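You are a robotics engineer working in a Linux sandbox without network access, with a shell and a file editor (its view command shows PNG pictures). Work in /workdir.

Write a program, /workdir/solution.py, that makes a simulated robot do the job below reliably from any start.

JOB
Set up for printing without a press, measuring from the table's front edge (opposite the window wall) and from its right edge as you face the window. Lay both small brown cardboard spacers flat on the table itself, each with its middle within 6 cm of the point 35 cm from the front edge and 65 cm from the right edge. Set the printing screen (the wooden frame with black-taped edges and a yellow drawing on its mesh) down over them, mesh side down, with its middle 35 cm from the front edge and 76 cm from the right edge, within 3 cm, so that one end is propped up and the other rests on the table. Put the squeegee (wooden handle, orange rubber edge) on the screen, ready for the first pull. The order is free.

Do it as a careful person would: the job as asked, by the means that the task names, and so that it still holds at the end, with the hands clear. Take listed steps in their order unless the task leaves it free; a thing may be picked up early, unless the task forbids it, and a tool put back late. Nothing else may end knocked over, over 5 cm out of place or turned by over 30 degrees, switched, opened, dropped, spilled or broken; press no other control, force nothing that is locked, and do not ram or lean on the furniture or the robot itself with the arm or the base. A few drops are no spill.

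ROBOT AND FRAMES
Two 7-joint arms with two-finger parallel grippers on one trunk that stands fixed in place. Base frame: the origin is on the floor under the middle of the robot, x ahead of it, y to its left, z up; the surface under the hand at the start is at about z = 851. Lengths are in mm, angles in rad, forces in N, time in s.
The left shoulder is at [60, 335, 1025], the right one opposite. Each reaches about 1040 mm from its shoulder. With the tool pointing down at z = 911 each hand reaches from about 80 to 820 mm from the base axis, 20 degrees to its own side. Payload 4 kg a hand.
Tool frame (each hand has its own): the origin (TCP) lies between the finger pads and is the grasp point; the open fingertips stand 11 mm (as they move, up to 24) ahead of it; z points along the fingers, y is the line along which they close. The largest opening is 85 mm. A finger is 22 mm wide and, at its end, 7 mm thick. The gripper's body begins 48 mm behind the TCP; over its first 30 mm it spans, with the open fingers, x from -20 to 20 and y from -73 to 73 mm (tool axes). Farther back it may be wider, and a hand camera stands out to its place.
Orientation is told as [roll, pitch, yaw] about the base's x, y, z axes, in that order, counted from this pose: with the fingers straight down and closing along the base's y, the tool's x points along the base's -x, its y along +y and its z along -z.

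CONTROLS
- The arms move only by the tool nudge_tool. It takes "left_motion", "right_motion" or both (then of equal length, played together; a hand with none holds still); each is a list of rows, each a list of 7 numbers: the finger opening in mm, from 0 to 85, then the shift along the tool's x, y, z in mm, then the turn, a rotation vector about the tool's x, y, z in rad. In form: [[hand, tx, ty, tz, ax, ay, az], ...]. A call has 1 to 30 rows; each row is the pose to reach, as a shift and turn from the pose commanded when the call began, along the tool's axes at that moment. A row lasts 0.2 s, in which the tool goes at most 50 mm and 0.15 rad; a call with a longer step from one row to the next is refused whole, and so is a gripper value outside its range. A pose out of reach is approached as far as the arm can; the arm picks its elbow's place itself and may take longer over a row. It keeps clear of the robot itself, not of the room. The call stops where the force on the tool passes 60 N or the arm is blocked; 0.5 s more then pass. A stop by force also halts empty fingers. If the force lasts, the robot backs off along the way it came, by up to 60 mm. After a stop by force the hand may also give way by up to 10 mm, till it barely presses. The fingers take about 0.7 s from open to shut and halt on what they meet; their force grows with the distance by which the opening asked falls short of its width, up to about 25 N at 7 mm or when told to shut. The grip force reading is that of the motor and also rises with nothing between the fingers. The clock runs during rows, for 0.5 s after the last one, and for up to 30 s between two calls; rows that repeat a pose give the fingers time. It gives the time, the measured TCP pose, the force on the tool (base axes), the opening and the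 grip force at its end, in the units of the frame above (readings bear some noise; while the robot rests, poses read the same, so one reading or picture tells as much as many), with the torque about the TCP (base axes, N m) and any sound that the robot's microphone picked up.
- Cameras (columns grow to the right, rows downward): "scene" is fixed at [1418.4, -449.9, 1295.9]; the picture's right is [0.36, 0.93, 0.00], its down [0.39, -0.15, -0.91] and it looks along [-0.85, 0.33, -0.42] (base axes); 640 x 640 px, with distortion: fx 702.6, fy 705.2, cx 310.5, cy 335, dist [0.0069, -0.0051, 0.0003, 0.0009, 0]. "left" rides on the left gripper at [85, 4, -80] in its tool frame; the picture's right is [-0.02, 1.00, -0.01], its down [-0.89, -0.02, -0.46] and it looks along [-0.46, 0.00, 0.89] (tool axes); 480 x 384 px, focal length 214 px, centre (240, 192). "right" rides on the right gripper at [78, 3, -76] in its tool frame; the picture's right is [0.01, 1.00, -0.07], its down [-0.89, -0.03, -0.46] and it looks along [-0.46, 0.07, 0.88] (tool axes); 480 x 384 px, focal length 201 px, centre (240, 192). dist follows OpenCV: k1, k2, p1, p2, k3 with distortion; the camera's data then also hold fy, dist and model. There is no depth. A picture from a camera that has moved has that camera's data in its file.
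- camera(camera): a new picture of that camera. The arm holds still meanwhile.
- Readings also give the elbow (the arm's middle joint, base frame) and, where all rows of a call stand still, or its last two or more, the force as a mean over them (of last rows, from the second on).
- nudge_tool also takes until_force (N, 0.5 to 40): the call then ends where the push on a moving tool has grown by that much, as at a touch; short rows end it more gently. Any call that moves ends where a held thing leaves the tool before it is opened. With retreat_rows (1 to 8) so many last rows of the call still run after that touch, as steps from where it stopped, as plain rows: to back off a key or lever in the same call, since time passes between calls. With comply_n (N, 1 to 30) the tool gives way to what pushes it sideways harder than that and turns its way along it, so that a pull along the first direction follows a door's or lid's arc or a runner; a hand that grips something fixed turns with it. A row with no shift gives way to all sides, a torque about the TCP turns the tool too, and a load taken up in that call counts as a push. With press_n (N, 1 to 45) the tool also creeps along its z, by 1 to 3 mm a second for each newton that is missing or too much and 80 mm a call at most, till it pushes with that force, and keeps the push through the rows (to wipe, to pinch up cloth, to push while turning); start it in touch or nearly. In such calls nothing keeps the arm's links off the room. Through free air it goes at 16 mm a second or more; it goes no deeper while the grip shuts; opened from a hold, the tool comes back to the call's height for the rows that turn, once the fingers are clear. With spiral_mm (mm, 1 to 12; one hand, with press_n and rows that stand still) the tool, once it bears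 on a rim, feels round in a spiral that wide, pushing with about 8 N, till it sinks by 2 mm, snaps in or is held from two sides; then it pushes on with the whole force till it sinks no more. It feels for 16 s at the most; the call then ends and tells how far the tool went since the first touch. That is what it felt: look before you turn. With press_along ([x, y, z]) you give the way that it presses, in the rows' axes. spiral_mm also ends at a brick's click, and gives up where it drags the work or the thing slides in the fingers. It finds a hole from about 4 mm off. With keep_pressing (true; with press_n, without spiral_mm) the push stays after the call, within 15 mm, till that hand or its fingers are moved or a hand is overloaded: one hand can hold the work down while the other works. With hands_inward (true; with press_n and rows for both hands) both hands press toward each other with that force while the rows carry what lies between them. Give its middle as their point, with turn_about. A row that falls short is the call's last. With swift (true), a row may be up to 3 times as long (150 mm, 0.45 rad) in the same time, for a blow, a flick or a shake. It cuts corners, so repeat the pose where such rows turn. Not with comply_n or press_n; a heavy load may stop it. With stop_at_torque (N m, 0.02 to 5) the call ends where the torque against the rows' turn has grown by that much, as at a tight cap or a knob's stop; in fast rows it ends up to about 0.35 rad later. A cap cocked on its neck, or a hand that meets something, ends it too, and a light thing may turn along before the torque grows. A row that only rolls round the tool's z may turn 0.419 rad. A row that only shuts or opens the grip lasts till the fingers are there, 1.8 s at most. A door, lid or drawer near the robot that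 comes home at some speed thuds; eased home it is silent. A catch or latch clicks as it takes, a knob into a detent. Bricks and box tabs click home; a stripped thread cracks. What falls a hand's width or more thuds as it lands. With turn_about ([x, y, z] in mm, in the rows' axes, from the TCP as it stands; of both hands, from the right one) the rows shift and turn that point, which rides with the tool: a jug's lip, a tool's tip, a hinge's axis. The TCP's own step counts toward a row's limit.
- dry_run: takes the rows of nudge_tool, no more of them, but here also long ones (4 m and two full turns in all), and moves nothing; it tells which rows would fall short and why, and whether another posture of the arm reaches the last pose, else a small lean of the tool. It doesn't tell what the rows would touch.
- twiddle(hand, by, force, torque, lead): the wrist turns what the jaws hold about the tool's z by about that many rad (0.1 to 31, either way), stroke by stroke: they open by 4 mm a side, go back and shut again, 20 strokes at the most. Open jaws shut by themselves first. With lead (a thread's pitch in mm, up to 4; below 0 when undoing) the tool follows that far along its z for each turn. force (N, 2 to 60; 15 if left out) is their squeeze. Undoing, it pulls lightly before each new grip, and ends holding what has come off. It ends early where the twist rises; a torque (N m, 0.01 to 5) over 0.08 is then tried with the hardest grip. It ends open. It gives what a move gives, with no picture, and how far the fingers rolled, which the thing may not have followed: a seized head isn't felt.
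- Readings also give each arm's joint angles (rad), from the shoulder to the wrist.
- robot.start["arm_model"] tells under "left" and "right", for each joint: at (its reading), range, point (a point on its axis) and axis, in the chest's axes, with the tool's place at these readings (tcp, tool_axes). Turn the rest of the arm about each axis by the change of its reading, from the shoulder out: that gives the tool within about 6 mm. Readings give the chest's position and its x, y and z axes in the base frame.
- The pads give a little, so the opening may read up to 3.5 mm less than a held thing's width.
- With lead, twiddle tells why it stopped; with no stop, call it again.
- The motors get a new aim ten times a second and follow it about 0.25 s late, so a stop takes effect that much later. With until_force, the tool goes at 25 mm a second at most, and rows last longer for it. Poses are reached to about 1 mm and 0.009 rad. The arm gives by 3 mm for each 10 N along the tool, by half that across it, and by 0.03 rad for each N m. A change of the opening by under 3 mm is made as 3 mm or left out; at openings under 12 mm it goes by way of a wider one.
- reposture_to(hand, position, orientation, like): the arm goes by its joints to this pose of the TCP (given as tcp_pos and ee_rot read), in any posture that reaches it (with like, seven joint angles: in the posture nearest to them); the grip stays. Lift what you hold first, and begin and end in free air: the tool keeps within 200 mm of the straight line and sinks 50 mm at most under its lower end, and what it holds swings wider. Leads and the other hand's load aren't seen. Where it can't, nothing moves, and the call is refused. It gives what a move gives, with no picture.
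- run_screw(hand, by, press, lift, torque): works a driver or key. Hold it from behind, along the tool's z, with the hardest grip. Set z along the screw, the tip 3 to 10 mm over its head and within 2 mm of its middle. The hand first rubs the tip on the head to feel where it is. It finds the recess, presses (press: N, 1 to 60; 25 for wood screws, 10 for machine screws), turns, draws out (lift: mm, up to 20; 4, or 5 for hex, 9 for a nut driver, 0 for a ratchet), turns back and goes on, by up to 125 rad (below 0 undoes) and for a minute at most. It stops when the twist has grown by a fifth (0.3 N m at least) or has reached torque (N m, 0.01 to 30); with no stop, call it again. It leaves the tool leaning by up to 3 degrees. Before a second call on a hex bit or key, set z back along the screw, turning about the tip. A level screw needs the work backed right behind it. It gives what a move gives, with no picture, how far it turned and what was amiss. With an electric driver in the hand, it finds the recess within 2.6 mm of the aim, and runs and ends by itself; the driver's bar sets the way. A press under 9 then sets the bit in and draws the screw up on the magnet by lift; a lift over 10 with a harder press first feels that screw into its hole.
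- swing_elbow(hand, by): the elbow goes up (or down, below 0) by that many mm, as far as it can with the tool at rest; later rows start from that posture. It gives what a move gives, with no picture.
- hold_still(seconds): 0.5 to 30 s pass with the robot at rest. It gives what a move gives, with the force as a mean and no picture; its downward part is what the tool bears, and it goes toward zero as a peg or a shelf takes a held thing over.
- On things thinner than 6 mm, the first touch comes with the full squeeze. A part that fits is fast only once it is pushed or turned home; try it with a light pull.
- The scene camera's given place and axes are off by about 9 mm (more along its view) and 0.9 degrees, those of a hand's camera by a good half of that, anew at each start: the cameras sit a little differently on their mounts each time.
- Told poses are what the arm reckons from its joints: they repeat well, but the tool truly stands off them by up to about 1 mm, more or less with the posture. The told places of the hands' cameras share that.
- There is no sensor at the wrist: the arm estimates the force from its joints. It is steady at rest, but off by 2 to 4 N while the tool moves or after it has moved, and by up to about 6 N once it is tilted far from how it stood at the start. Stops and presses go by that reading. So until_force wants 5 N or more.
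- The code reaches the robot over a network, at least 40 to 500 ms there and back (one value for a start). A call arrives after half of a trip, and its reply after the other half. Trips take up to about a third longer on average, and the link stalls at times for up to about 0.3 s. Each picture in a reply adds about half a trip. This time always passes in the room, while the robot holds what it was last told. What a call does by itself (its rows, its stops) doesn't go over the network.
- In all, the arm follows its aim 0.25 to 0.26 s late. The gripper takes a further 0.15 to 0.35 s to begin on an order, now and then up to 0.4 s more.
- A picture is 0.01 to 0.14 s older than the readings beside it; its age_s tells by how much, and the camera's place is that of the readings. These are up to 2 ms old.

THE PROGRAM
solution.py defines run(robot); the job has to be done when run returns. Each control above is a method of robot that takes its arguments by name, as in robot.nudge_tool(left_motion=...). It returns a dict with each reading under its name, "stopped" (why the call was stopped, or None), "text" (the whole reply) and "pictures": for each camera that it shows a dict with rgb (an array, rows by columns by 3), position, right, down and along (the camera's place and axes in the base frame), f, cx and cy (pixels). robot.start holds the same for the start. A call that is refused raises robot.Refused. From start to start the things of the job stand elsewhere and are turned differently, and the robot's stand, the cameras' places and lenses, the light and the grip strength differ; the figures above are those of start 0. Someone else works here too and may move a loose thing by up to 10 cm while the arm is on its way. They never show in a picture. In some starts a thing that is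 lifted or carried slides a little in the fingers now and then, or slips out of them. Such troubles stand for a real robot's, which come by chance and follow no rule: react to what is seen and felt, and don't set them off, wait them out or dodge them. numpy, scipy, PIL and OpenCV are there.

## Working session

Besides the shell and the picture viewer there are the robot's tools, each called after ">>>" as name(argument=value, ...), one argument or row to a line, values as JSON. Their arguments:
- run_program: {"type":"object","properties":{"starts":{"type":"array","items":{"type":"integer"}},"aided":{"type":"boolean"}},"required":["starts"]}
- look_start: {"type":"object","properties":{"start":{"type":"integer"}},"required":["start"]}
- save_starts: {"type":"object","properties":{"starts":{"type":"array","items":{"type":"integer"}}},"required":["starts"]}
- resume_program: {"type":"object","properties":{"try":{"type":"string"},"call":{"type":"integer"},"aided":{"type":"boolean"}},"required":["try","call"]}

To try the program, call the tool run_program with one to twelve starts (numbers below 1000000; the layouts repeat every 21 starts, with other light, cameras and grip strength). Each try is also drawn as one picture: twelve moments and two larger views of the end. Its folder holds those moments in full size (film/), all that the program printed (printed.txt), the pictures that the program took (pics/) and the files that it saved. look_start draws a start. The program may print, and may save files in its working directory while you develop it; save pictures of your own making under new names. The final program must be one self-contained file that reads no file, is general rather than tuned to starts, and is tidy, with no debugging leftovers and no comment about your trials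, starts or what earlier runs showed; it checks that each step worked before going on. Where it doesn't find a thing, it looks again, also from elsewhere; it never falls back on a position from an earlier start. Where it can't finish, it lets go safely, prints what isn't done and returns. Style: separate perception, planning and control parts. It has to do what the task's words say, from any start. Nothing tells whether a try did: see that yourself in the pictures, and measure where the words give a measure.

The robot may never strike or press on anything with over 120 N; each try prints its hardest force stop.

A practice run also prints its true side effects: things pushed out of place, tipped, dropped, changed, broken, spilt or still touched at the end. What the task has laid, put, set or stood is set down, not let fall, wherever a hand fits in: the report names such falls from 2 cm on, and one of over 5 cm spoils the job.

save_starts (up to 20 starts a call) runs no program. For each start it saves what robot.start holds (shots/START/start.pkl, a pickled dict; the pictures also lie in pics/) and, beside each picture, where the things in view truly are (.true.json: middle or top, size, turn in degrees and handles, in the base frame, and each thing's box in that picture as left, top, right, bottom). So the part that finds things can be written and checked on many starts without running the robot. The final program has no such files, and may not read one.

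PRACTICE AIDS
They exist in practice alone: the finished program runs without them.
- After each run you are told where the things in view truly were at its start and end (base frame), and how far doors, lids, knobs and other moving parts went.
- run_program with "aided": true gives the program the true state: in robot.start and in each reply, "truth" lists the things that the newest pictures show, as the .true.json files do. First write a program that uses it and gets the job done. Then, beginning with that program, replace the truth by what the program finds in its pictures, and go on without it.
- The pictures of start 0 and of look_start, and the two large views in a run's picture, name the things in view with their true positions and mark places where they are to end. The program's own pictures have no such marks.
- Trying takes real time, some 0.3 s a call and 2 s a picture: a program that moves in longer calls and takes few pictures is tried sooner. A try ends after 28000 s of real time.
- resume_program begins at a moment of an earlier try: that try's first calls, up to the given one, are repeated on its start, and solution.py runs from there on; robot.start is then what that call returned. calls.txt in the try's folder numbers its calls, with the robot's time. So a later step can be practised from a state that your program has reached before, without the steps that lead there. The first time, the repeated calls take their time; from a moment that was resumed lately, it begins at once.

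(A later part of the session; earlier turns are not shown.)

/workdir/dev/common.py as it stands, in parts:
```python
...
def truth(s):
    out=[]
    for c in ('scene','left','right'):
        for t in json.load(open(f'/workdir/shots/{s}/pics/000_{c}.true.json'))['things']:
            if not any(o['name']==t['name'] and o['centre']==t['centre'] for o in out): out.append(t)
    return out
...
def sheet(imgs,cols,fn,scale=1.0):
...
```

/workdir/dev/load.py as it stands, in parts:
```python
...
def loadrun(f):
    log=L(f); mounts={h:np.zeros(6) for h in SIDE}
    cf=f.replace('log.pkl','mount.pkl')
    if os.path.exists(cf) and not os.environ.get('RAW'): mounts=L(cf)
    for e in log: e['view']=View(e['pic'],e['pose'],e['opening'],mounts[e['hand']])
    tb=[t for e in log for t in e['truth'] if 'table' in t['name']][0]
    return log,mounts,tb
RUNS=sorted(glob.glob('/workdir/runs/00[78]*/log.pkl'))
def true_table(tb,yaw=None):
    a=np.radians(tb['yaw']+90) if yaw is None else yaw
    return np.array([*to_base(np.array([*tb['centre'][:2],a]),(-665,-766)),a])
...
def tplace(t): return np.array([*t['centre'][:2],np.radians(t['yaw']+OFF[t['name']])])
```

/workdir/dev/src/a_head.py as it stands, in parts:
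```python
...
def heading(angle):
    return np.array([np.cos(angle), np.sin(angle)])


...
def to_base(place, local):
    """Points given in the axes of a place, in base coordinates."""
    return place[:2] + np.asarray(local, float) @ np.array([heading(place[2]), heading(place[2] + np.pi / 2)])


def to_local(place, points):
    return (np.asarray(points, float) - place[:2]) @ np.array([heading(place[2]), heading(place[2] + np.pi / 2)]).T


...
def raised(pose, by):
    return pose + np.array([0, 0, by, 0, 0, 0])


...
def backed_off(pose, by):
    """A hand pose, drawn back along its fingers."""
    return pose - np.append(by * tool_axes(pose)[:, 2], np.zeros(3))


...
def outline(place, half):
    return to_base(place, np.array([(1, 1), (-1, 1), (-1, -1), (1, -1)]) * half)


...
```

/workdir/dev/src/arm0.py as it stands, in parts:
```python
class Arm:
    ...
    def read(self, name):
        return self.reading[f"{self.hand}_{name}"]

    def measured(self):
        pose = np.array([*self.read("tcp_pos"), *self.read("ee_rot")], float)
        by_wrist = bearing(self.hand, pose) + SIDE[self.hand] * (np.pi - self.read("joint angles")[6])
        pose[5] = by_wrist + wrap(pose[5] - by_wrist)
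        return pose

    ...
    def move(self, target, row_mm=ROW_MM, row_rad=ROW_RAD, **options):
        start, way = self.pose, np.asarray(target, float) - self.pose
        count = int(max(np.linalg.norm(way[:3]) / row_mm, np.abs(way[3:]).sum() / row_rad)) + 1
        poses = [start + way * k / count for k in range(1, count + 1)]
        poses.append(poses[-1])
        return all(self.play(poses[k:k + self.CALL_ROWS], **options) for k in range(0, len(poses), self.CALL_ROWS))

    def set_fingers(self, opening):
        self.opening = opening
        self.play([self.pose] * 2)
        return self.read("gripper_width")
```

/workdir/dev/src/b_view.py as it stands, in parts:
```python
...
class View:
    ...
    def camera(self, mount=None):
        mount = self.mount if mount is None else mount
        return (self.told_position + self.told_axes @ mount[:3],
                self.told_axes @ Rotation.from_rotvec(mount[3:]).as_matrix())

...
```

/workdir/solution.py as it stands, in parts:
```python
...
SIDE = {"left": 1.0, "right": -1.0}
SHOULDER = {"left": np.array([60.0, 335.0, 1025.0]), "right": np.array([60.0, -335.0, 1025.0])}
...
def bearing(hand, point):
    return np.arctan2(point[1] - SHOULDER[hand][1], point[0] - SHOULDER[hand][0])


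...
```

```bash
cd /workdir/dev && cat src/c_table.py && cat src/d_things.py
```

```text
# ---------------------------------------------------------------- perception: the table

def shared_steps(views, z, axis):
    """Where most views see a step in brightness across a base axis. What lies below the table's plane shifts."""
    votes, voters = np.zeros(WORKSPACE.shape), np.zeros(WORKSPACE.shape)
    for view in views:
        colours, seen = view.from_above(WORKSPACE, z)
        seen = ndimage.minimum_filter(seen, 7)
        slope = np.abs(ndimage.gaussian_filter(log_grey(colours), np.roll((0.9, 4.0), axis), np.roll((1, 0), axis)))
        crest = (slope >= ndimage.maximum_filter1d(slope, 21, axis)) & (slope > 0.012)
        votes += ndimage.maximum_filter1d(crest, 3, axis) & seen
        voters += seen
    return votes / (voters + 1.5)


def shared_grain(views, z):
    """How well the views agree on the mottle at each spot: high on the bare table, low beyond its edges."""
    grains = [table_grain(view, z) for view in views]
    total, power, count = (sum(parts) for parts in zip(*((g, g * g, seen.astype(int)) for g, seen in grains)))
    agreement = cv2.blur(total ** 2 - power, (15, 15)) / (cv2.blur(power * np.maximum(count - 1, 0), (15, 15)) + 1e-5)
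    return np.clip(agreement, 0, 1)


def rough_table(views, z):
    """The front right corner as a place: two square lines of shared steps with table on their inner side only."""
    steps, grain = [shared_steps(views, z, axis) for axis in (0, 1)], shared_grain(views, z)
    offsets = (np.arange(150.0, 600.0, 2.0), np.arange(-760.0, -250.0, 2.0))
    spans = (np.arange(-550.0, 600.0, 4.0), np.arange(250.0, 950.0, 4.0))

    def along_lines(image, yaw, axis):
        across, along = np.meshgrid(offsets[axis], spans[axis], indexing="ij")
        points = to_base(np.array([0, 0, yaw]), np.dstack([along, across] if axis else [across, along]))
        cells = ((points - WORKSPACE.low) / WORKSPACE.step)[..., ::-1].astype(np.float32)
        return cv2.remap(image.astype(np.float32), cells, None, cv2.INTER_LINEAR).mean(axis=1)

    def best_line(yaw, axis):
        table = np.pad(along_lines(grain, yaw, axis), 15, mode="edge")
        inner, outer = table[30:], table[:-30]
        score = along_lines(steps[axis], yaw, axis) * (inner + 0.02) / (inner + 3 * outer + 0.08)
        return score.max(), offsets[axis][score.argmax()]

    lines = [(best_line(yaw, 0), best_line(yaw, 1), yaw) for yaw in np.radians(np.arange(-16, 16, 0.2))]
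    front, right, yaw = max(lines, key=lambda line: line[0][0] + line[1][0])
    DBG('rough table', round(front[0], 2), round(right[0], 2))
    if min(front[0], right[0]) < 0.1:
        return None
    return np.array([*to_base(np.array([0, 0, yaw]), (front[1], right[1])), yaw])


def edge_points(view, table, z, axis):
    """Exact points of one table edge in one view, from stretches of 40 mm."""
    across = np.arange(-9.0, 9.1, 0.5)
    starts = np.arange(10.0, 1050.0 if axis == 0 else 620.0, 40.0)
    a, b = np.meshgrid(across, (starts[:, None] + np.arange(0.0, 40.0, 2.0)).ravel())
    points = np.dstack([to_base(table, np.dstack([b, a] if axis else [a, b])), np.full(a.shape, z)])
    colours, seen = view.sample(points)
    seen &= np.linalg.norm(points - view.camera()[0], axis=-1) < 560
    profiles = np.log(colours + 12).reshape(len(starts), -1, len(across), 3).mean(axis=1)
    slopes = ndimage.gaussian_filter1d(profiles, 1.5, axis=1, order=1)
    sees_dark_side = to_local(table, view.camera()[0][:2])[axis] < 0
    slopes = slopes.mean(axis=-1) if sees_dark_side else np.abs(slopes).mean(axis=-1)
    found = []
    for start, slope, whole in zip(starts, slopes, seen.reshape(len(starts), -1).all(axis=1)):
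        peak = slope.argmax()
        if whole and slope[peak] > 0.008 and abs(across[peak]) < 6:
            found.append(np.roll((across[0] + 0.5 * fine_peak(slope, peak), start + 19), axis))
    return to_base(table, np.reshape(found, (-1, 2)))


def find_table(views, z):
    """The table's front right corner as a place, whose axes are u and v. None if an edge is unclear."""
    rough = rough_table(views, z)
    if rough is None:
        return None
    edges = [np.concatenate([edge_points(view, rough, z, axis) for view in views]) for axis in (0, 1)]

    def offsets(table):
        return [to_local(table, edges[axis])[:, axis] for axis in (0, 1)]

    if min(map(len, edges)) < 10:
        return None
    table = least_squares(lambda t: np.concatenate(offsets(t)), rough, loss="cauchy", x_scale=(1, 1, 0.002)).x
    DBG('edges', [(len(o), int((np.abs(o) < 1.5).sum())) for o in offsets(table)])
    return table if min((np.abs(o) < 1.5).sum() for o in offsets(table)) >= 10 else None


# ---------------------------------------------------------------- perception: the things

BRIGHTER = np.array([1, 1, 1]) / 3
BROWNER = np.array([1.0, 0.6, -0.9])
PALER = np.array([-0.5, 0.3, 0.8])
EDGE_POINTS = 16
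FLAT = (0.02, 1e-4, 1e-4)


@dataclass(frozen=True, eq=False)
class Edge:
    """A straight edge of a thing, across its own axis; its inner side has more of `tint` than its outer."""
    axis: int
    offset: float
    span: tuple
    height: float
    tint: np.ndarray
    is_outline: bool = False


@dataclass(frozen=True, eq=False)
class Kind:
    """What a sort of thing looks like. `paint` lists its bands along its x: (from, to, half length, level)."""
    name: str
    count: int
    half: tuple
    height: float
    symmetry: float
    paint: tuple
    edges: tuple
    cell: float
    least_shown: float
    freedom: tuple


SPACER = Kind(
    "spacer", count=2, half=(32.0, 19.0), height=4.0, symmetry=np.pi,
    paint=((-32, 32, 19, 1.0),),
    edges=(*(Edge(0, s * 32.0, (-13, 13), 4.0, BROWNER) for s in (-1, 1)),
           *(Edge(1, s * 19.0, (-25, 25), 4.0, BROWNER) for s in (-1, 1))),
    cell=3.0, least_shown=0.8, freedom=FLAT)
SQUEEGEE = Kind(
    "squeegee", count=1, half=(53.5, 90.0), height=22.0, symmetry=2 * np.pi,
    paint=((-53, 25, 90, 0.45), (25, 53, 88, 1.0)),
    edges=(*(Edge(1, s * 90.0, (-40, 18), 22.0, BROWNER, is_outline=True) for s in (-1, 1)),
           Edge(0, -53.5, (-78, 78), 16.0, BROWNER, is_outline=True),
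           Edge(0, 25.5, (-78, 78), 22.0, PALER, is_outline=True),
           Edge(0, 53.5, (-78, 78), 14.3, BROWNER)),
    cell=5.0, least_shown=0.45, freedom=(10.0, 0.1, 0.1))
SCREEN = Kind(
    "screen", count=1, half=(154.0, 203.0), height=18.0, symmetry=np.pi,
    paint=((-145, 145, 197, 1.0),),
    edges=(*(Edge(0, s * 145.5, (-150, 150), 18.0, BRIGHTER) for s in (-1, 1)),
           *(Edge(1, s * 197.5, (-85, 85), 18.0, BRIGHTER) for s in (-1, 1))),
    cell=8.0, least_shown=0.5, freedom=(2.0, 0.01, 0.001))


@dataclass(eq=False)
class Sighting:
    """A thing with the pose of the middle of its underside; `shown` is the share of its edges that was seen."""
    kind: Kind
    pose: np.ndarray
    shown: float = 0.0

    @property
    def place(self):
        return self.pose[PLACE]


def contrast_to_table(view, grid, z):
    """Brightness and warmth from above, counted from those of the bare table."""
    colours, seen = view.from_above(grid, z)
    light, warm = log_grey(colours), warmth(colours)
    if not seen.any():
        return light, warm, seen
    bare = seen & (light <= np.percentile(light[seen], 15) + 0.3)
    return light - np.median(light[bare]), warm - np.median(warm[bare]), seen


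def likely_places(view, kind, z, centre, radius):
    """The places where the kind's colour pattern fits the view best, by a masked correlation."""
    rim = 2.5 * kind.cell
    size = kind.cell * np.ceil(np.hypot(*np.add(kind.half, rim)) / kind.cell)
    grid = Grid(centre[:2] - radius - size, centre[:2] + radius + size, kind.cell)
    light, warm, seen = contrast_to_table(view, grid, z + kind.height)
    image = {SPACER: np.clip(warm / 0.25, 0, 1), SQUEEGEE: np.clip(warm, 0, 1.2), SCREEN: np.clip(light / 0.6, 0, 1)}[kind]
    seen = seen.astype(np.float32)
    image = image.astype(np.float32) * seen
    stencil = Grid((-size, -size), (size + 1, size + 1), kind.cell)
    yaws = np.arange(-kind.symmetry / 2, kind.symmetry / 2, np.radians(4 if kind is SCREEN else 9))

    def summed(values, weights):
        return cv2.filter2D(values, -1, weights.astype(np.float32), borderType=cv2.BORDER_CONSTANT)

    scores = []
    for yaw in yaws:
        x, y = np.moveaxis(to_local(np.array([0, 0, yaw]), stencil.points), -1, 0)
        window = (np.abs(x) < kind.half[0] + rim) & (np.abs(y) < kind.half[1] + rim)
        pattern = sum(level * ((x > a) & (x <= b) & (np.abs(y) < half)) for a, b, half, level in kind.paint)
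        n = np.maximum(summed(seen, window), 1)
        image_sum, pattern_sum = summed(image, window), summed(seen, pattern)
        both = summed(image, pattern) - image_sum * pattern_sum / n
        image_spread = summed(image ** 2, window) - image_sum ** 2 / n + 0.003 * window.sum()
        pattern_spread = summed(seen, pattern ** 2) - pattern_sum ** 2 / n + 0.003 * window.sum()
        scores.append(both / np.sqrt(np.abs(image_spread * pattern_spread)) * (n > 0.35 * window.sum()))
    best, which = np.max(scores, axis=0), np.argmax(scores, axis=0)
    peaks = np.argwhere((best == ndimage.maximum_filter(best, 9)) & (best > 0.5) & (apart(grid.points, centre) < radius))
    peaks = sorted(map(tuple, peaks), key=lambda cell: -best[cell])[:8 if kind is SPACER else 3]
    return [np.array([*grid.point(cell), yaws[which[cell]]]) for cell in peaks]


def trace_edge(view, edge, pose, search):
    """Follows an edge near where the pose puts it. Returns its points in sight and how sharp each is."""
    across = edge.offset + np.sign(edge.offset) * np.arange(-search, search + 0.1, 0.5)
    along = np.linspace(*edge.span, EDGE_POINTS)

    def in_space(a, b):
        return posed(pose, np.stack([*((b, a) if edge.axis else (a, b)), np.full(a.shape, edge.height)], axis=-1))

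    colours, seen = view.sample(in_space(*np.meshgrid(across, along)))
    drop = -ndimage.gaussian_filter1d(colours @ edge.tint, 2.0, axis=1, order=1, mode="nearest")[seen.all(axis=1)]
    offsets = np.interp([fine_peak(row, row.argmax()) for row in drop], np.arange(len(across)), across)
    return in_space(offsets, along[seen.all(axis=1)]), drop.max(axis=1)


def edge_misses(pose, eye, edge, points):
    """By how much the rays from the eye through these points pass the edge."""
    axes = Rotation.from_euler("xyz", pose[3:]).as_matrix()
    origin, rays = (eye - pose[:3]) @ axes, (points - eye) @ axes
    return origin[edge.axis] + rays[:, edge.axis] * (edge.height - origin[2]) / rays[:, 2] - edge.offset


def fit_edges(view, kind, guess, freedom):
    """Refines a pose on the thing's edges. Returns a Sighting, or None if the view doesn't bear it out.

    `freedom` tells by how much its height and its two tilts may differ from the guess.
    """
    eye, pose = view.camera()[0], guess
    stance = to_local(guess[PLACE], eye[:2])
    edges = [e for e in kind.edges if not e.is_outline
             or np.sign(e.offset) * (stance[e.axis] - e.offset) < 0.15 * (eye[2] - guess[2])]
    doubt = np.array([8.0, 8.0, *freedom, 0.2])
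    for search in (2.0 * kind.cell, 6.0, 4.0):
        traces = [trace_edge(view, edge, pose, search) for edge in edges]
        faint = max(1.2, 0.1 * np.percentile(np.concatenate([[0], *(sharp for _, sharp in traces)]), 70))

        def misses(p):
            return [edge_misses(p, eye, edge, points[sharp > faint]) for edge, (points, sharp) in zip(edges, traces)]

        for _ in range(3):
            weight = 1 / np.hypot(1, np.concatenate(misses(pose)) / (search / 3))
            pose = least_squares(lambda p: np.append(weight * np.concatenate(misses(p)), (p - guess) / doubt),
                                 pose, x_scale=doubt, max_nfev=6).x
    distance = np.linalg.norm(eye - pose[:3])
    hits = np.array([(np.abs(miss) < 1.8 + distance / 250).sum() for miss in misses(pose)])
    in_sight = np.array([len(points) for points, _ in traces])
    if hits.sum() < max(6, 0.75 * in_sight.sum()) or (in_sight - hits).max() > 10:
        return None
    both_ways = all(sum(hit for hit, e in zip(hits, edges) if e.axis == axis) >= 6 for axis in (0, 1))
    return Sighting(kind, pose, hits.sum() / (EDGE_POINTS * len(kind.edges)) * both_ways)


def colours_agree(view, sighting):
    """Whether the colours within the outline, and just around it, are those of its kind."""
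    kind = sighting.kind
    x, y = np.meshgrid(*(np.linspace(-half - 10, half + 10, 48) for half in kind.half))
    colours, seen = view.sample(posed(sighting.pose, np.dstack([x, y, np.full(x.shape, 0.8 * kind.height)])))
    bands = [colours[seen & (x > a + 5) & (x < b - 5) & (np.abs(y) < half - 5)] for a, b, half, _ in kind.paint]
    around = colours[seen & ((np.abs(x) > kind.half[0] + 3) | (np.abs(y) > kind.half[1] + 3))]
    if min(map(len, [around, *bands])) < 60:
        return False
    if kind is SCREEN:
        return np.percentile(log_grey(bands[0]), 25) > np.percentile(log_grey(around), 40) + 0.3
    tones = [np.median(warmth(band)) - np.median(warmth(around)) for band in bands]
    if kind is SQUEEGEE:
        return tones[1] > 0.2 and tones[1] > tones[0] + 0.1
    return 0.06 < tones[0] < 0.7 and np.std(warmth(bands[0])) < 0.02 + 0.12 * tones[0] and np.std(log_grey(bands[0])) < 0.12


def find_things(view, kind, z, centre, radius):
    """The things of a kind that the view shows lying at about the height z, within a radius of a point."""
    found = []
    for place in likely_places(view, kind, z, centre, radius):
        sighting = fit_edges(view, kind, lying(place, z), kind.freedom)
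        if sighting and sighting.shown >= kind.least_shown and colours_agree(view, sighting):
            found.append(sighting)
    return distinct(found)


def distinct(sightings):
    """The best shown sighting of each thing, the best first."""
    kept = []
    for sighting in sorted(sightings, key=lambda s: -s.shown):
        if all(apart(sighting.pose, other.pose) > min(sighting.kind.half) for other in kept):
            kept.append(sighting)
    return kept
```

```bash
cd /workdir/dev && cat src/arm0.py && cat load.py && cat common.py && cat e4.py
```

```text
class Arm:
    ROW_MM, ROW_RAD, CALL_ROWS = 45.0, 0.135, 22

    def __init__(self, robot, hand):
        self.robot, self.hand = robot, hand
        self.reading = robot.start
        self.opening = WIDE_OPEN
        self.pose = self.measured()

    def read(self, name):
        return self.reading[f"{self.hand}_{name}"]

    def measured(self):
        pose = np.array([*self.read("tcp_pos"), *self.read("ee_rot")], float)
        by_wrist = bearing(self.hand, pose) + SIDE[self.hand] * (np.pi - self.read("joint angles")[6])
        pose[5] = by_wrist + wrap(pose[5] - by_wrist)
        return pose

    def play(self, poses, **options):
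        axes = tool_axes(self.pose)
        rows = [[self.opening, *(axes.T @ (p[:3] - self.pose[:3])),
                 *Rotation.from_matrix(axes.T @ tool_axes(p)).as_rotvec()] for p in poses]
        self.reading = self.robot.nudge_tool(**{f"{self.hand}_motion": np.array(rows).tolist()}, **options)
        now = self.measured()
        miss = now - poses[-1]
        arrived = not self.reading["stopped"] and np.linalg.norm(miss[:3]) < 4 and np.abs(miss[3:]).max() < 0.04
        self.pose = poses[-1] + 0.3 * miss if arrived else now
        if not arrived: print('  miss',self.hand,poses[-1].round(2),miss.round(2),self.reading['stopped'],self.read('joint angles'))
        return arrived

    def move(self, target, row_mm=ROW_MM, row_rad=ROW_RAD, **options):
        start, way = self.pose, np.asarray(target, float) - self.pose
        count = int(max(np.linalg.norm(way[:3]) / row_mm, np.abs(way[3:]).sum() / row_rad)) + 1
        poses = [start + way * k / count for k in range(1, count + 1)]
        poses.append(poses[-1])
        return all(self.play(poses[k:k + self.CALL_ROWS], **options) for k in range(0, len(poses), self.CALL_ROWS))

    def set_fingers(self, opening):
        self.opening = opening
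        self.play([self.pose] * 2)
        return self.read("gripper_width")
import sys,time,os
from common import *
VERB=[True]
def DBG(*a):
    if VERB[0]: print('  ',*a)
for f in sorted(glob.glob('/workdir/dev/src/[a-z]_*.py')): exec(compile(open(f).read(),f,'exec'))
def loadrun(f):
    log=L(f); mounts={h:np.zeros(6) for h in SIDE}
    cf=f.replace('log.pkl','mount.pkl')
    if os.path.exists(cf) and not os.environ.get('RAW'): mounts=L(cf)
    for e in log: e['view']=View(e['pic'],e['pose'],e['opening'],mounts[e['hand']])
    tb=[t for e in log for t in e['truth'] if 'table' in t['name']][0]
    return log,mounts,tb
RUNS=sorted(glob.glob('/workdir/runs/00[78]*/log.pkl'))
def true_table(tb,yaw=None):
    a=np.radians(tb['yaw']+90) if yaw is None else yaw
    return np.array([*to_base(np.array([*tb['centre'][:2],a]),(-665,-766)),a])
OFF={'cardboard spacer':90,'squeegee':-90,'printing screen':90}
def tplace(t): return np.array([*t['centre'][:2],np.radians(t['yaw']+OFF[t['name']])])
import json,pickle,glob,numpy as np,cv2
def truth(s):
    out=[]
    for c in ('scene','left','right'):
        for t in json.load(open(f'/workdir/shots/{s}/pics/000_{c}.true.json'))['things']:
            if not any(o['name']==t['name'] and o['centre']==t['centre'] for o in out): out.append(t)
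    return out
def start(s): return pickle.load(open(f'/workdir/shots/{s}/start.pkl','rb'))
def sheet(imgs,cols,fn,scale=1.0):
    imgs=[cv2.resize(i,None,fx=scale,fy=scale,interpolation=cv2.INTER_AREA if scale<1 else cv2.INTER_CUBIC) for i in imgs]
    H=max(i.shape[0] for i in imgs);W=max(i.shape[1] for i in imgs)
    rows=(len(imgs)+cols-1)//cols
    o=np.zeros((rows*H,cols*W,3),np.uint8)
    for k,i in enumerate(imgs):
        if i.ndim==2: i=np.dstack([i]*3)
        o[k//cols*H:k//cols*H+i.shape[0],k%cols*W:k%cols*W+i.shape[1]]=i
    cv2.imwrite(fn,o[...,::-1])
def proj(p,P):
    d=np.asarray(P,float)-p['position']; z=d@p['along']; x=d@p['right']/z; y=d@p['down']/z
    return np.stack([p['cx']+p['f']*x,p['cy']+p.get('fy',p['f'])*y],-1)
def rect(p,c,yaw,z,hw,hh,res):
    a,b=np.meshgrid(np.arange(-hw,hw+1e-6,res),np.arange(-hh,hh+1e-6,res))
    e=np.array([np.cos(yaw),np.sin(yaw)]);n=np.array([e[1],-e[0]])
    P=np.dstack([c[0]+a*e[0]+b*n[0],c[1]+a*e[1]+b*n[1],a*0+z])
    uv=proj(p,P).astype(np.float32)-0.5
    return cv2.remap(p['rgb'],uv[...,0],uv[...,1],cv2.INTER_CUBIC)
def grid(im,hw,hh,res,step):
    im=im.copy()
    for k in range(-int(hw//step),int(hw//step)+1):
        x=int((k*step+hw)/res); im[::3,min(x,im.shape[1]-1)]=(0,255,255) if k%5 else (255,0,0)
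    for k in range(-int(hh//step),int(hh//step)+1):
        y=int((k*step+hh)/res); im[min(y,im.shape[0]-1),::3]=(0,255,255) if k%5 else (255,0,0)
    return im
def L(f): return pickle.load(open(f,'rb'))
import pickle
SURVEY={'right':[(400,-420,230,0.35,-0.4),(520,-470,190,0.25,-1.57),(640,-300,290,0.2,-2.4),(430,-330,220,0.0,-3.14),(420,-150,140,0.1,-1.6),(350,-100,220,0.2,0.0)],
        'left':[(400,380,230,0.35,0.3),(600,330,200,0.25,1.57),(620,150,290,0.2,2.4),(430,230,220,0.0,3.14),(450,150,140,0.1,1.6),(350,120,220,0.2,0.0)]}
def run(robot):
    arms={h:Arm(robot,h) for h in SIDE}; log=[]; T={}
    def note(o):
        for t in o.get('truth') or []: T[(t['name'],tuple(t['centre']))]=t
    note(robot.start)
    def pic(h,tag):
        a=arms[h]; o=robot.camera(camera=h); note(o)
        log.append(dict(hand=h,tag=tag,pic=o['pictures'][h],pose=a.measured(),opening=a.read('gripper_width'),truth=o.get('truth')))
    for h in SIDE:
        log.append(dict(hand=h,tag='survey',pic=robot.start['pictures'][h],pose=arms[h].measured(),opening=85,truth=robot.start['truth']))
    def park(h): arms[h].move([380,SIDE[h]*520,1130,0,0,SIDE[h]*1.2])
    park('right')
    for h in SIDE:
        for x,y,z,p,yaw in SURVEY[h]:
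            arms[h].move([x,y,851+z,0,p,yaw]); pic(h,'survey')
        park(h)
    things=list(T.values())
    zt=[t for t in things if 'table' in t['name']][0]['foot_top_z'][1]
    def yawfor(h,p,a,lo=0.3):
        s=SIDE[h]; b=bearing(h,p); return b+s*(lo+(s*(a-b)-lo)%np.pi)
    a=arms['left']
    for t in things:
        if 'spacer' in t['name']:
            c=t['centre']; y=yawfor('left',c,np.radians(t['yaw']+90)); a.opening=48
            a.move([c[0],c[1],zt+60,0,0,y]); pic('left','spacer')
    a.opening=85; park('left'); a=arms['right']
    t=[t for t in things if 'squee' in t['name']][0]; e=np.radians(t['yaw']-90); c=np.array(t['centre'][:2])-13.5*np.array([np.cos(e),np.sin(e)])
    y=yawfor('right',c,e+np.pi/2)
    a.move([c[0],c[1],zt+140,0,0.3,y]); pic('right','sqhigh')
    a.move([c[0],c[1],zt+65,0,0,y]); pic('right','squeegee')
    t=[t for t in things if 'screen' in t['name']][0]; e=np.radians(t['yaw']+90); c=np.array(t['centre'][:2])-140*np.array([np.cos(e),np.sin(e)])
    y=yawfor('right',c,e+np.pi/2)
    a.move([c[0]-20,c[1],zt+220,0,0.3,y]); pic('right','schigh')
    a.opening=60
    a.move([c[0],c[1],zt+70,0,0,y]); pic('right','screen')
    pickle.dump(log,open('log.pkl','wb'))
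```

View /workdir/start0/pics/000_scene.png

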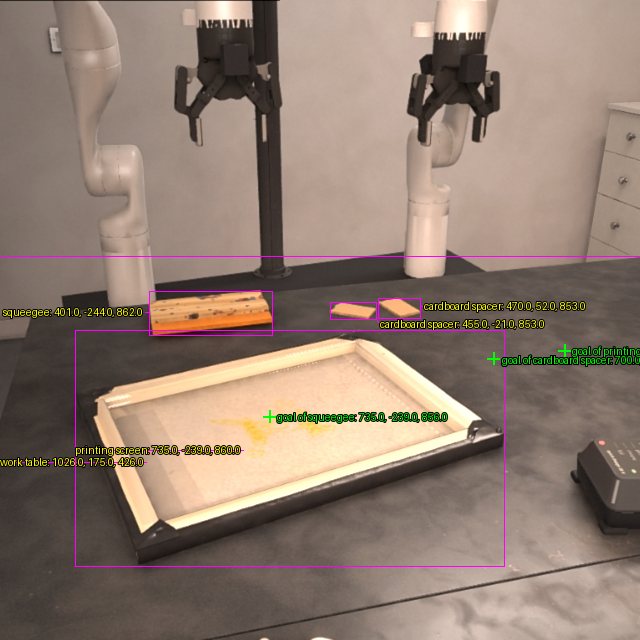

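```bash
cd /workdir/dev && cat lib0.py e2.py e3.py t_det.py; cat /workdir/shots/0/pics/000_scene.true.json | head -c 5000; ls /workdir/runs
```

```text
import numpy as np, cv2, pickle
from scipy.spatial.transform import Rotation as Rot
DOWN=np.diag([-1.,1.,-1.])
def rot(yaw=0,pitch=0,roll=0): return Rot.from_euler('xyz',[roll,pitch,yaw]).as_matrix()@DOWN
class R:
    def __init__(s,robot):
        s.r=robot; s.st=robot.start; s.op={h:min(85,robot.start[h+'_gripper_width']) for h in('left','right')}; s.n=0; s.truth=robot.start.get('truth')
    def upd(s,o):
        s.st={**s.st,**o}
        if o.get('truth'): s.truth=o['truth']
        return o
    def pos(s,h): return np.array(s.st[h+'_tcp_pos'])
    def R(s,h): return Rot.from_euler('xyz',s.st[h+'_ee_rot']).as_matrix()@DOWN
    def rows(s,h,p,Rm,op,n):
        p0,R0=s.pos(h),s.R(h)
        d=R0.T@(np.array(p)-p0); w=Rot.from_matrix(R0.T@Rm).as_rotvec()
        return [[float(op),*(d*k/n).tolist(),*(w*k/n).tolist()] for k in range(1,n+1)]
    def go(s,h,p=None,Rm=None,op=None,step=45,**kw):
        if op is not None: s.op[h]=op
        if p is None: p=s.pos(h)
        if Rm is None: Rm=s.R(h)
        n=int(max(1,np.ceil(np.linalg.norm(np.array(p)-s.pos(h))/step),np.ceil(Rot.from_matrix(s.R(h).T@Rm).magnitude()/0.14)))
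        n=min(n,30)
        o=s.upd(s.r.nudge_tool(**{h+'_motion':s.rows(h,p,Rm,s.op[h],n)},**kw))
        if o['stopped'] or np.linalg.norm(s.pos(h)-p)>3: print('  go',h,np.round(p,1),'->',s.pos(h),(o['stopped'] or '')[:75],s.st[h+'_force'])
        return o
    def grip(s,h,op):
        s.op[h]=op
        o=s.upd(s.r.nudge_tool(**{h+'_motion':[[op,0,0,0,0,0,0]]*2}))
        print('  grip',h,op,o[h+'_gripper_width'],o[h+'_finger_force'],o[h+'_force'],o[h+'_tcp_pos'],o['stopped'])
        return o
    def pic(s,c,name=None):
        o=s.upd(s.r.camera(camera=c)); p=dict(o['pictures'][c])
        if c!='scene': p['tcp']=s.pos(c); p['R']=s.R(c)
        p['truth']=o.get('truth')
        pickle.dump(p,open(f'p{s.n:02d}_{name or c}.pkl','wb')); s.n+=1
        return p
    def thing(s,name): return [t for t in s.truth if name in t['name']]
    def show(s,h,l=''): print(l,'t',s.st['time'],s.pos(h),s.st[h+'_ee_rot'],'F',s.st[h+'_force'],'T',s.st[h+'_torque'],'w',s.st[h+'_gripper_width'])
def tr(r,name):
    o=r.upd(r.r.hold_still(seconds=0.5))
    print('   truth',[(t['centre'],t['yaw'],t['tilt'],t['foot_top_z']) for t in r.thing(name)])
def run(robot):
    r=R(robot)
    sq=r.thing('squeegee')[0]; sc=r.thing('screen')[0]; sp=r.thing('spacer'); zt=851
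    h='left'
    s=sp[1]; c=np.array(s['centre']); a=np.radians((s['yaw']-90+30)%180-30)
    r.go(h,[c[0],c[1],zt+60],rot(a),op=48); 
    r.go(h,[c[0],c[1],zt+24.2],rot(a),step=10); r.show(h)
    r.grip(h,36); tr(r,'spacer')
    r.go(h,[c[0],c[1],zt+45],rot(a),step=10); tr(r,'spacer'); r.show(h); r.pic(h,'spheld'); r.pic('scene')
    r.go(h,[600,200,zt+45],rot(np.pi/2)); tr(r,'spacer'); r.show(h)
    r.go(h,[600,200,zt+24.2],rot(np.pi/2),step=5); r.grip(h,48); r.go(h,[500,300,zt+200]); tr(r,'spacer')
    h='right'
    for tilt in (0,0.06,0.12):
        r.pic('scene')
        sq=r.thing('squeegee')[0]
        c=np.array(sq['centre']); a=np.radians(sq['yaw']-90); e=np.array([np.cos(a),np.sin(a),0])
        Rm=rot(a-np.pi/2,0,tilt)   # tool y along e
        print('tool y',Rm[:,1],e)
        mid=c-e*13.5; mid[2]=zt+15.2-np.sin(tilt)*42.5
        p=mid-Rm[:,2]*13.2
        r.go(h,p-Rm[:,2]*50,Rm,op=85); r.go(h,p-Rm[:,2]*20,Rm)
        r.go(h,p,Rm,step=3,until_force=7); r.show(h,'down'); tr(r,'squeegee')
        r.grip(h,60); tr(r,'squeegee')
        r.go(h,p+[0,0,15],Rm,step=4); tr(r,'squeegee'); r.show(h,'lift'); r.pic(h,'sqheld')
        r.go(h,p+[0,60,15],Rm,step=30);r.go(h,p+[0,0,15],Rm,step=30); r.upd(r.r.hold_still(seconds=5)); tr(r,'squeegee'); r.show(h,'lift')
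        r.go(h,p,Rm,step=3,until_force=6); r.grip(h,85); r.go(h,p-Rm[:,2]*80,Rm)
    r.pic('scene')
    s=np.array(sc['centre']); b=np.radians(sc['yaw']+90)
    ex=np.array([np.cos(b),np.sin(b),0]); q=s-ex*141.5; Rm=rot(b-np.pi/2)
    r.go(h,[q[0],q[1],zt+90],Rm,op=50); r.go(h,[q[0],q[1],zt+27.5],Rm,step=8); tr(r,'screen');r.show(h,'down')
    r.grip(h,0); tr(r,'screen'); r.show(h,'grip')
    for dz in (5,10,20,35):
        r.go(h,[q[0],q[1],zt+27.5+dz],Rm,step=4); tr(r,'screen'); r.show(h,f'lift {dz}')
    r.pic(h,'scheld'); r.pic('scene')
    r.upd(r.r.hold_still(seconds=8)); tr(r,'screen'); r.show(h,'held')
    r.go(h,[q[0],q[1]+80,zt+62.5],Rm,step=20); tr(r,'screen'); r.show(h,'moved')
    r.go(h,[q[0],q[1]+80,zt+27.5],Rm,step=4); r.grip(h,50); r.go(h,[q[0],q[1]+80,zt+127.5],Rm);tr(r,'screen')
def tr(r,name):
    o=r.upd(r.r.hold_still(seconds=0.5))
    t=max(r.thing(name),key=lambda t:t['centre'][1])
    print('   truth',(t['centre'],t['yaw'],t['tilt'],t['foot_top_z']),o['left_gripper_width'],o['left_finger_force'])
    return t
def run(robot):
    r=R(robot); zt=851
    h='left'
    for dz,op in ((0,36),(0,33),(-0.7,36),(-0.7,33),(0.6,33),(0.6,36),(1.2,33)):
        print('=====',dz,op)
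        s=tr(r,'spacer'); c=np.array(s['centre']); a=np.radians((s['yaw']-90+30)%180-30)
        r.go(h,[c[0],c[1],zt+45],rot(a),op=46); 
        r.go(h,[c[0],c[1],zt+15],rot(a),step=2,until_force=5); z=r.pos(h)[2]
        r.upd(r.r.nudge_tool(left_motion=[[46,0,0,-(1.1+dz),0,0,0]]))
        r.grip(h,op)
        r.go(h,[c[0],c[1],zt+40],rot(a),step=4); tr(r,'spacer')
        r.go(h,[c[0]+100,c[1]+100,zt+40],rot(a+1)); r.go(h,[c[0],c[1],zt+40],rot(a)); tr(r,'spacer')
        r.go(h,[c[0],c[1],z+1.1+max(dz,0)],rot(a),step=5); r.grip(h,46); r.go(h,[c[0],c[1],zt+50])
from load import *
import collections
VERB[0]=False
K={'cardboard spacer':SPACER,'squeegee':SQUEEGEE,'printing screen':SCREEN}
E=collections.defaultdict(list);TM=collections.defaultdict(list)
for f in RUNS:
    log,m,tb=loadrun(f); z=tb['foot_top_z'][1]; tab=true_table(tb)
    allT=[t for e in log for t in e['truth']]
    for i,e in enumerate(log):
        v=e['view']
        for n,k in K.items():
            t0=time.time(); S=find_things(v,k,z,v.camera()[0],min(1.4*(v.camera()[0][2]-z),420)); TM[n].append(time.time()-t0)
            T=[t for t in e['truth'] if t['name']==n]
            for s in S:
                t=min([t for t in allT if t['name']==n],key=lambda t:np.linalg.norm(s.place[:2]-t['centre'][:2])); tp=tplace(t)
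                d=to_local(tp,s.place[:2]); da=np.degrees(wrap(s.place[2]-tp[2],k.symmetry))
                if np.abs(d).max()>6 or abs(da)>5: print('FALSE',f[14:26],i,n,to_local(tab,s.place[:2]).round(),d.round(),round(da),round(s.shown,2))
                else: E[n,e['tag']].append([*d,da,s.pose[2]-z,*np.degrees(s.pose[3:5])])
            for t in T:
                tp=tplace(t); P=to_base(tp,np.dstack(np.meshgrid(np.linspace(-1,1,9)*k.half[0]*1.1,np.linspace(-1,1,9)*k.half[1]*1.1)))
                vis=v.sample(np.dstack([P,P[...,0]*0+z+k.height]))[1].mean(); pos=v.camera()[0]
                if vis>(0.99 if k is SPACER else 0.7) and np.linalg.norm(tp[:2]-pos[:2])<1.1*(pos[2]-z) and not any(np.linalg.norm(s.place[:2]-tp[:2])<10 for s in S): print('MISS',f[14:26],i,n,round(vis,2))
np.set_printoptions(suppress=True,precision=1)
for k,v in sorted(E.items()): v=np.array(v); print(k,len(v),'mean',v.mean(0),'sd',v.std(0),'max',np.abs(v).max(0))
print({k:np.mean(v).round(2) for k,v in TM.items()})
{"time_s": 0.0, "things": [{"name": "cardboard spacer", "centre": [455.0, -21.0, 853.0], "size": [38.0, 64.0, 4.0], "yaw": 136.0, "tilt": 0, "foot_top_z": [851.0, 855.0], "box": [330, 302, 376, 319]}, {"name": "work table", "centre": [1026.0, 175.0, 426.0], "size": [1532.0, 1330.0, 850.0], "yaw": -97.0, "tilt": 0, "foot_top_z": [1.0, 851.0], "box": [-23, 256, 645, 671]}, {"name": "cardboard spacer", "centre": [470.0, 52.0, 853.0], "size": [38.0, 64.0, 4.0], "yaw": 96.0, "tilt": 0, "foot_top_z": [851.0, 855.0], "box": [378, 298, 420, 318]}, {"name": "printing screen", "centre": [735.0, -239.0, 860.0], "size": [406.0, 308.0, 18.0], "yaw": -84.0, "tilt": 0, "foot_top_z": [851.0, 869.0], "box": [75, 330, 504, 566]}, {"name": "squeegee", "centre": [401.0, -244.0, 862.0], "size": [180.0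, 107.0, 22.0], "yaw": 84.0, "tilt": 0, "foot_top_z": [851.0, 873.0], "box": [149, 291, 272, 335]}]}002_start1
004_start0
005_start0
006_start0
007_start1
007_start3
008_start0
008_start10
008_start16
008_start17
008_start18
008_start2
008_start4
008_start5
008_start6
008_start7
008_start8
008_start9
```

```bash
cd /workdir/dev && cat > t_mos.py <<'E'
from load import *
ims=[]
for f in RUNS[:2]:
    log,m,tb=loadrun(f); z=tb['foot_top_z'][1]; tab=true_table(tb)
    for i in (3,4,5):
        ims.append(np.asarray(log[i]['pic']['rgb']))
sheet(ims,3,'v.png',1.2)
E
python t_mos.py
```

```text
(no output)
```

View /workdir/dev/v.png

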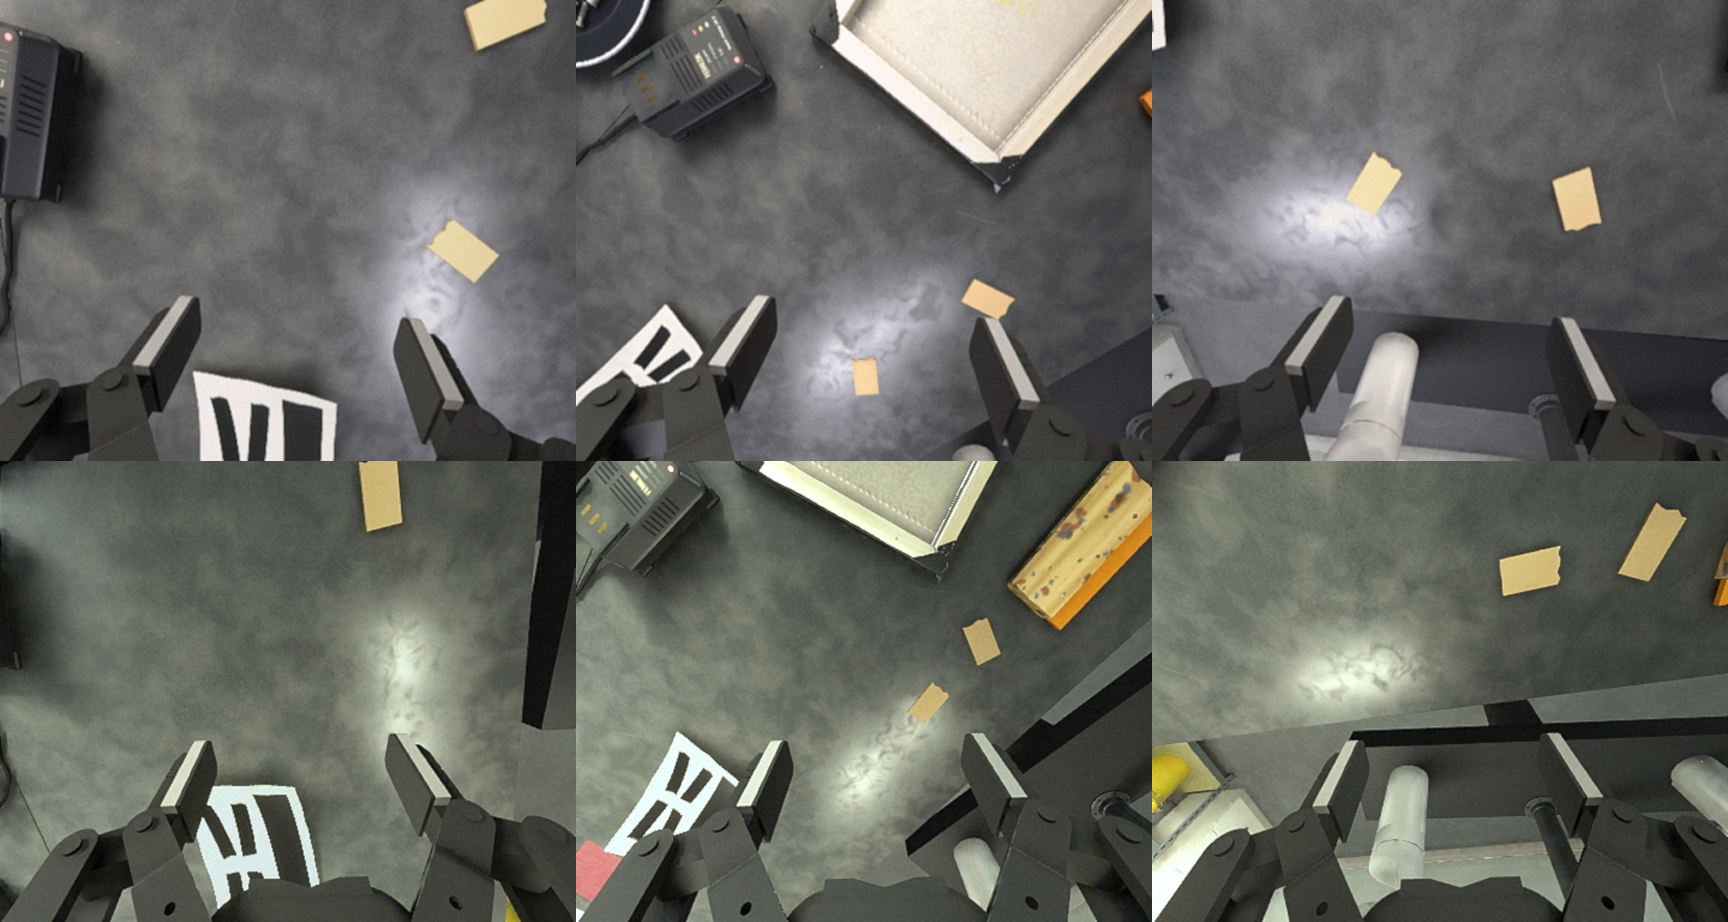

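```bash
cd /workdir/dev && cat > t_reach.py <<'E'
from load import *
np.set_printoptions(suppress=True,precision=0,linewidth=200)
def stretch(h,p): return np.linalg.norm(backed_off(np.array(p,float),309.5)[:3]-SHOULDER[h])
for s in range(24):
    T=truth(s); tb=[t for t in T if 'table' in t['name']][0]; tab=true_table(tb); z=tb['foot_top_z'][1]
    g=lambda n:[tplace(t) for t in T if n in t['name']]
    sc=g('screen')[0]; sq=g('squeegee')[0]; sp=g('spacer')
    b=to_base(sc,(-140,0)); e=to_base(tab,(210,742)); q=to_base(tab,(350,826)); sl=to_base(tab,(382,635))
    O=[outline(p,SPACER.half) for p in sp]; osq=outline(sq,SQUEEGEE.half); osc=outline(sc,SCREEN.half)
    print(s,z,'bar R',round(stretch('right',[*b,z+70,0,0,0])),'end R',round(stretch('right',[*e,z+52,0,0,0])),'sq goal L',round(stretch('left',[*q,z+70,0,0,0])),'slot L',round(stretch('left',[*sl,z+60,0,0,0])),
      'sq L/R',round(stretch('left',[*sq[:2],z+70,0,0,0])),round(stretch('right',[*sq[:2],z+70,0,0,0])),'sq umax',round(to_local(tab,osq)[:,0].max()),'gaps',round(gap(*O)) if len(O)>1 else None,round(min(gap(o,osq) for o in O)),round(min(gap(o,osc) for o in O)),round(gap(osq,osc)),'vmax',round(to_local(tab,osc)[:,1].max()),sorted({t['name'] for t in T}-{'cardboard spacer','squeegee','printing screen','work table'}))
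E
python t_reach.py
```

```text
0 851.0 bar R 580 end R 768 sq goal L 695 slot L 742 sq L/R 703 408 sq umax 151 gaps 17 101 79 108 vmax 552 []
1 847.0 bar R 613 end R 763 sq goal L 572 slot L 619 sq L/R 731 456 sq umax 297 gaps 150 264 125 58 vmax 521 ['long tape strip', 'release paper', 'short tape strip']
2 857.0 bar R 679 end R 774 sq goal L 578 slot L 631 sq L/R 584 507 sq umax 246 gaps 101 44 123 90 vmax 560 ['long tape strip', 'release paper', 'short tape strip']
3 845.0 bar R 696 end R 764 sq goal L 631 slot L 701 sq L/R 709 527 sq umax 214 gaps 66 50 84 94 vmax 549 []
4 853.0 bar R 629 end R 786 sq goal L 666 slot L 712 sq L/R 613 477 sq umax 166 gaps 34 18 116 121 vmax 503 []
5 853.0 bar R 636 end R 702 sq goal L 596 slot L 667 sq L/R 718 376 sq umax 197 gaps 87 170 237 163 vmax 507 []
6 852.0 bar R 555 end R 752 sq goal L 572 slot L 625 sq L/R 630 401 sq umax 202 gaps 38 102 47 61 vmax 540 ['long tape strip', 'short tape strip']
7 857.0 bar R 660 end R 796 sq goal L 565 slot L 608 sq L/R 710 498 sq umax 302 gaps 168 132 106 62 vmax 521 []
8 852.0 bar R 678 end R 735 sq goal L 619 slot L 687 sq L/R 601 422 sq umax 121 gaps 106 44 176 221 vmax 527 ['long tape strip', 'release paper', 'short tape strip']
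9 851.0 bar R 642 end R 740 sq goal L 589 slot L 659 sq L/R 864 466 sq umax 241 gaps 46 319 62 117 vmax 547 ['long tape strip', 'release paper', 'short tape strip']
10 850.0 bar R 571 end R 699 sq goal L 618 slot L 689 sq L/R 910 429 sq umax 236 gaps 129 347 100 129 vmax 546 []
11 844.0 bar R 536 end R 744 sq goal L 580 slot L 633 sq L/R 770 365 sq umax 174 gaps 117 274 90 124 vmax 535 []
12 845.0 bar R 614 end R 746 sq goal L 637 slot L 697 sq L/R 765 431 sq umax 229 gaps 189 270 137 86 vmax 558 ['long tape strip', 'release paper', 'short tape strip']
13 845.0 bar R 683 end R 777 sq goal L 589 slot L 641 sq L/R 765 463 sq umax 268 gaps 121 233 79 120 vmax 536 ['short tape strip']
14 847.0 bar R 634 end R 707 sq goal L 626 slot L 700 sq L/R 793 433 sq umax 245 gaps 48 230 229 113 vmax 522 []
15 846.0 bar R 651 end R 765 sq goal L 639 slot L 688 sq L/R 600 409 sq umax 170 gaps 108 142 204 184 vmax 507 []
16 853.0 bar R 634 end R 706 sq goal L 682 slot L 748 sq L/R 789 401 sq umax 230 gaps 43 166 187 137 vmax 503 []
17 854.0 bar R 606 end R 744 sq goal L 700 slot L 762 sq L/R 811 389 sq umax 137 gaps 56 293 140 177 vmax 517 []
18 853.0 bar R 724 end R 782 sq goal L 659 slot L 718 sq L/R 803 451 sq umax 201 gaps 91 209 148 184 vmax 526 []
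19 850.0 bar R 653 end R 746 sq goal L 643 slot L 710 sq L/R 876 510 sq umax 285 gaps 71 160 137 57 vmax 503 ['long tape strip', 'short tape strip']
20 842.0 bar R 616 end R 690 sq goal L 634 slot L 705 sq L/R 748 369 sq umax 203 gaps 145 105 120 168 vmax 529 []
21 856.0 bar R 581 end R 769 sq goal L 696 slot L 744 sq L/R 704 411 sq umax 151 gaps 17 101 79 108 vmax 552 []
22 853.0 bar R 615 end R 764 sq goal L 574 slot L 621 sq L/R 733 459 sq umax 297 gaps 150 264 125 58 vmax 521 ['long tape strip', 'release paper', 'short tape strip']
23 851.0 bar R 677 end R 772 sq goal L 576 slot L 629 sq L/R 582 505 sq umax 246 gaps 101 44 123 90 vmax 560 ['long tape strip', 'release paper', 'short tape strip']
```

```bash
cd /workdir/dev && mv src/arm0.py old_arm0.py && cat > build.py <<'E'
"""python build.py [final|debug] [experiment.py]"""
import glob,sys,re
mode=sys.argv[1] if len(sys.argv)>1 else 'debug'
text=''.join(open(f).read() for f in sorted(glob.glob('/workdir/dev/src/[a-z]_*.py')))
if mode=='final':
    text=''.join(l for l in text.splitlines(True) if not re.match(r'\s*(DBG|SAVE)\(',l))
else:
    text+='''

import pickle
np.set_printoptions(suppress=True,precision=2,linewidth=200)
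def DBG(*a): print('  ',*a)
_N=[0]
def SAVE(arm,picture):
    pickle.dump(dict(hand=arm.hand,pic=picture,pose=arm.measured(),opening=arm.read('gripper_width'),mount=arm.mount.copy(),z=arm.table_z),open('v%02d.pkl'%_N[0],'wb')); print('   view',_N[0],arm.hand,arm.measured(),'t',arm.reading['time']); _N[0]+=1
'''
    for f in sys.argv[2:]: text+='\n'+open(f).read()
open('/workdir/solution.py','w').write(text)
compile(text,'solution.py','exec'); print(len(text.splitlines()),'lines')
E
cp old_arm0.py src/f_arm.py
cat > e5.py <<'E'
def run(robot):
    arms={h:Arm(robot,h) for h in SIDE}
    def tr(name,pick=max,show=True):
        o=robot.hold_still(seconds=0.5); robot.camera(camera='scene') if not [t for t in o['truth'] if name in t['name']] else None
        t=pick([t for t in o['truth'] if name in t['name']],key=lambda t:t['centre'][1])
        if show: print('   truth',t['centre'],t['yaw'],t['tilt'],t['foot_top_z'],'w',o['left_gripper_width'],o['right_gripper_width'])
        return t
    zt=tr('table')['foot_top_z'][1]
    def park(h): arms[h].move([380,SIDE[h]*520,1130,0,0,SIDE[h]*1.2])
    def yawfor(h,p,a,lo=0.3):
        s=SIDE[h]; b=bearing(h,p); return b+s*(lo+(s*(a-b)-lo)%np.pi)
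    park('right'); a=arms['left']
    for pitch,off in ((0.1,0.5),(0.2,0.5),(0.2,1),(0.3,0.8),(-0.3,0.8),(0.45,0.8)):
        print('=====',pitch,off)
        t=tr('spacer'); c=np.array(t['centre'][:2]); y=yawfor('left',c,np.radians(t['yaw']+90))
        c=c-heading(y)*np.sign(pitch)*11*off
        p=backed_off(np.array([*c,zt+11*abs(np.sin(pitch)),0,pitch,y]),22.3)
        a.opening=46; a.move(raised(p,30)); a.move(raised(p,-6),2.5,until_force=5); print('   touch',a.pose-p); p=raised(a.pose,0.8)
        a.move(p); print('   width',a.set_fingers(36)); a.move(raised(p,12),4); tr('spacer')
        a.move(raised(p,12)+[80,80,0,0,0,1],25); a.move(raised(p,12),25); tr('spacer')
        a.move(raised(p,-3),2.5,until_force=5); a.move(raised(a.pose,1)); a.set_fingers(46); a.move(raised(p,50))
    a.move(raised(a.pose,100)); park('left'); a=arms['right']
    for pitch in (0,0.2,0.35,0.5):
        print('===== screen',pitch)
        t=tr('screen'); e=np.radians(t['yaw']+90); c=np.array(t['centre'][:2])-140*heading(e); y=e-np.pi/2
        c=c-heading(y)*np.sin(pitch)*10
        p=backed_off(np.array([*c,zt+3.3+11*abs(np.sin(pitch)),0,pitch,y]),24.2)
        a.opening=50; a.move(raised(p,60)); a.move(p,5,until_force=7); print('   width',a.set_fingers(0)); a.move(raised(p,24),4); tr('screen')
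        a.move(raised(p,24)+[-20,80,0,0,0,-0.2],25); a.move(raised(p,24),25); robot.hold_still(seconds=4); tr('screen'); print('   ',a.read('force'),a.read('torque'))
        a.move(raised(p,-1),3,until_force=7); a.set_fingers(50); a.move(backed_off(p,60))
E
python build.py debug e5.py
```

```text
611 lines
```

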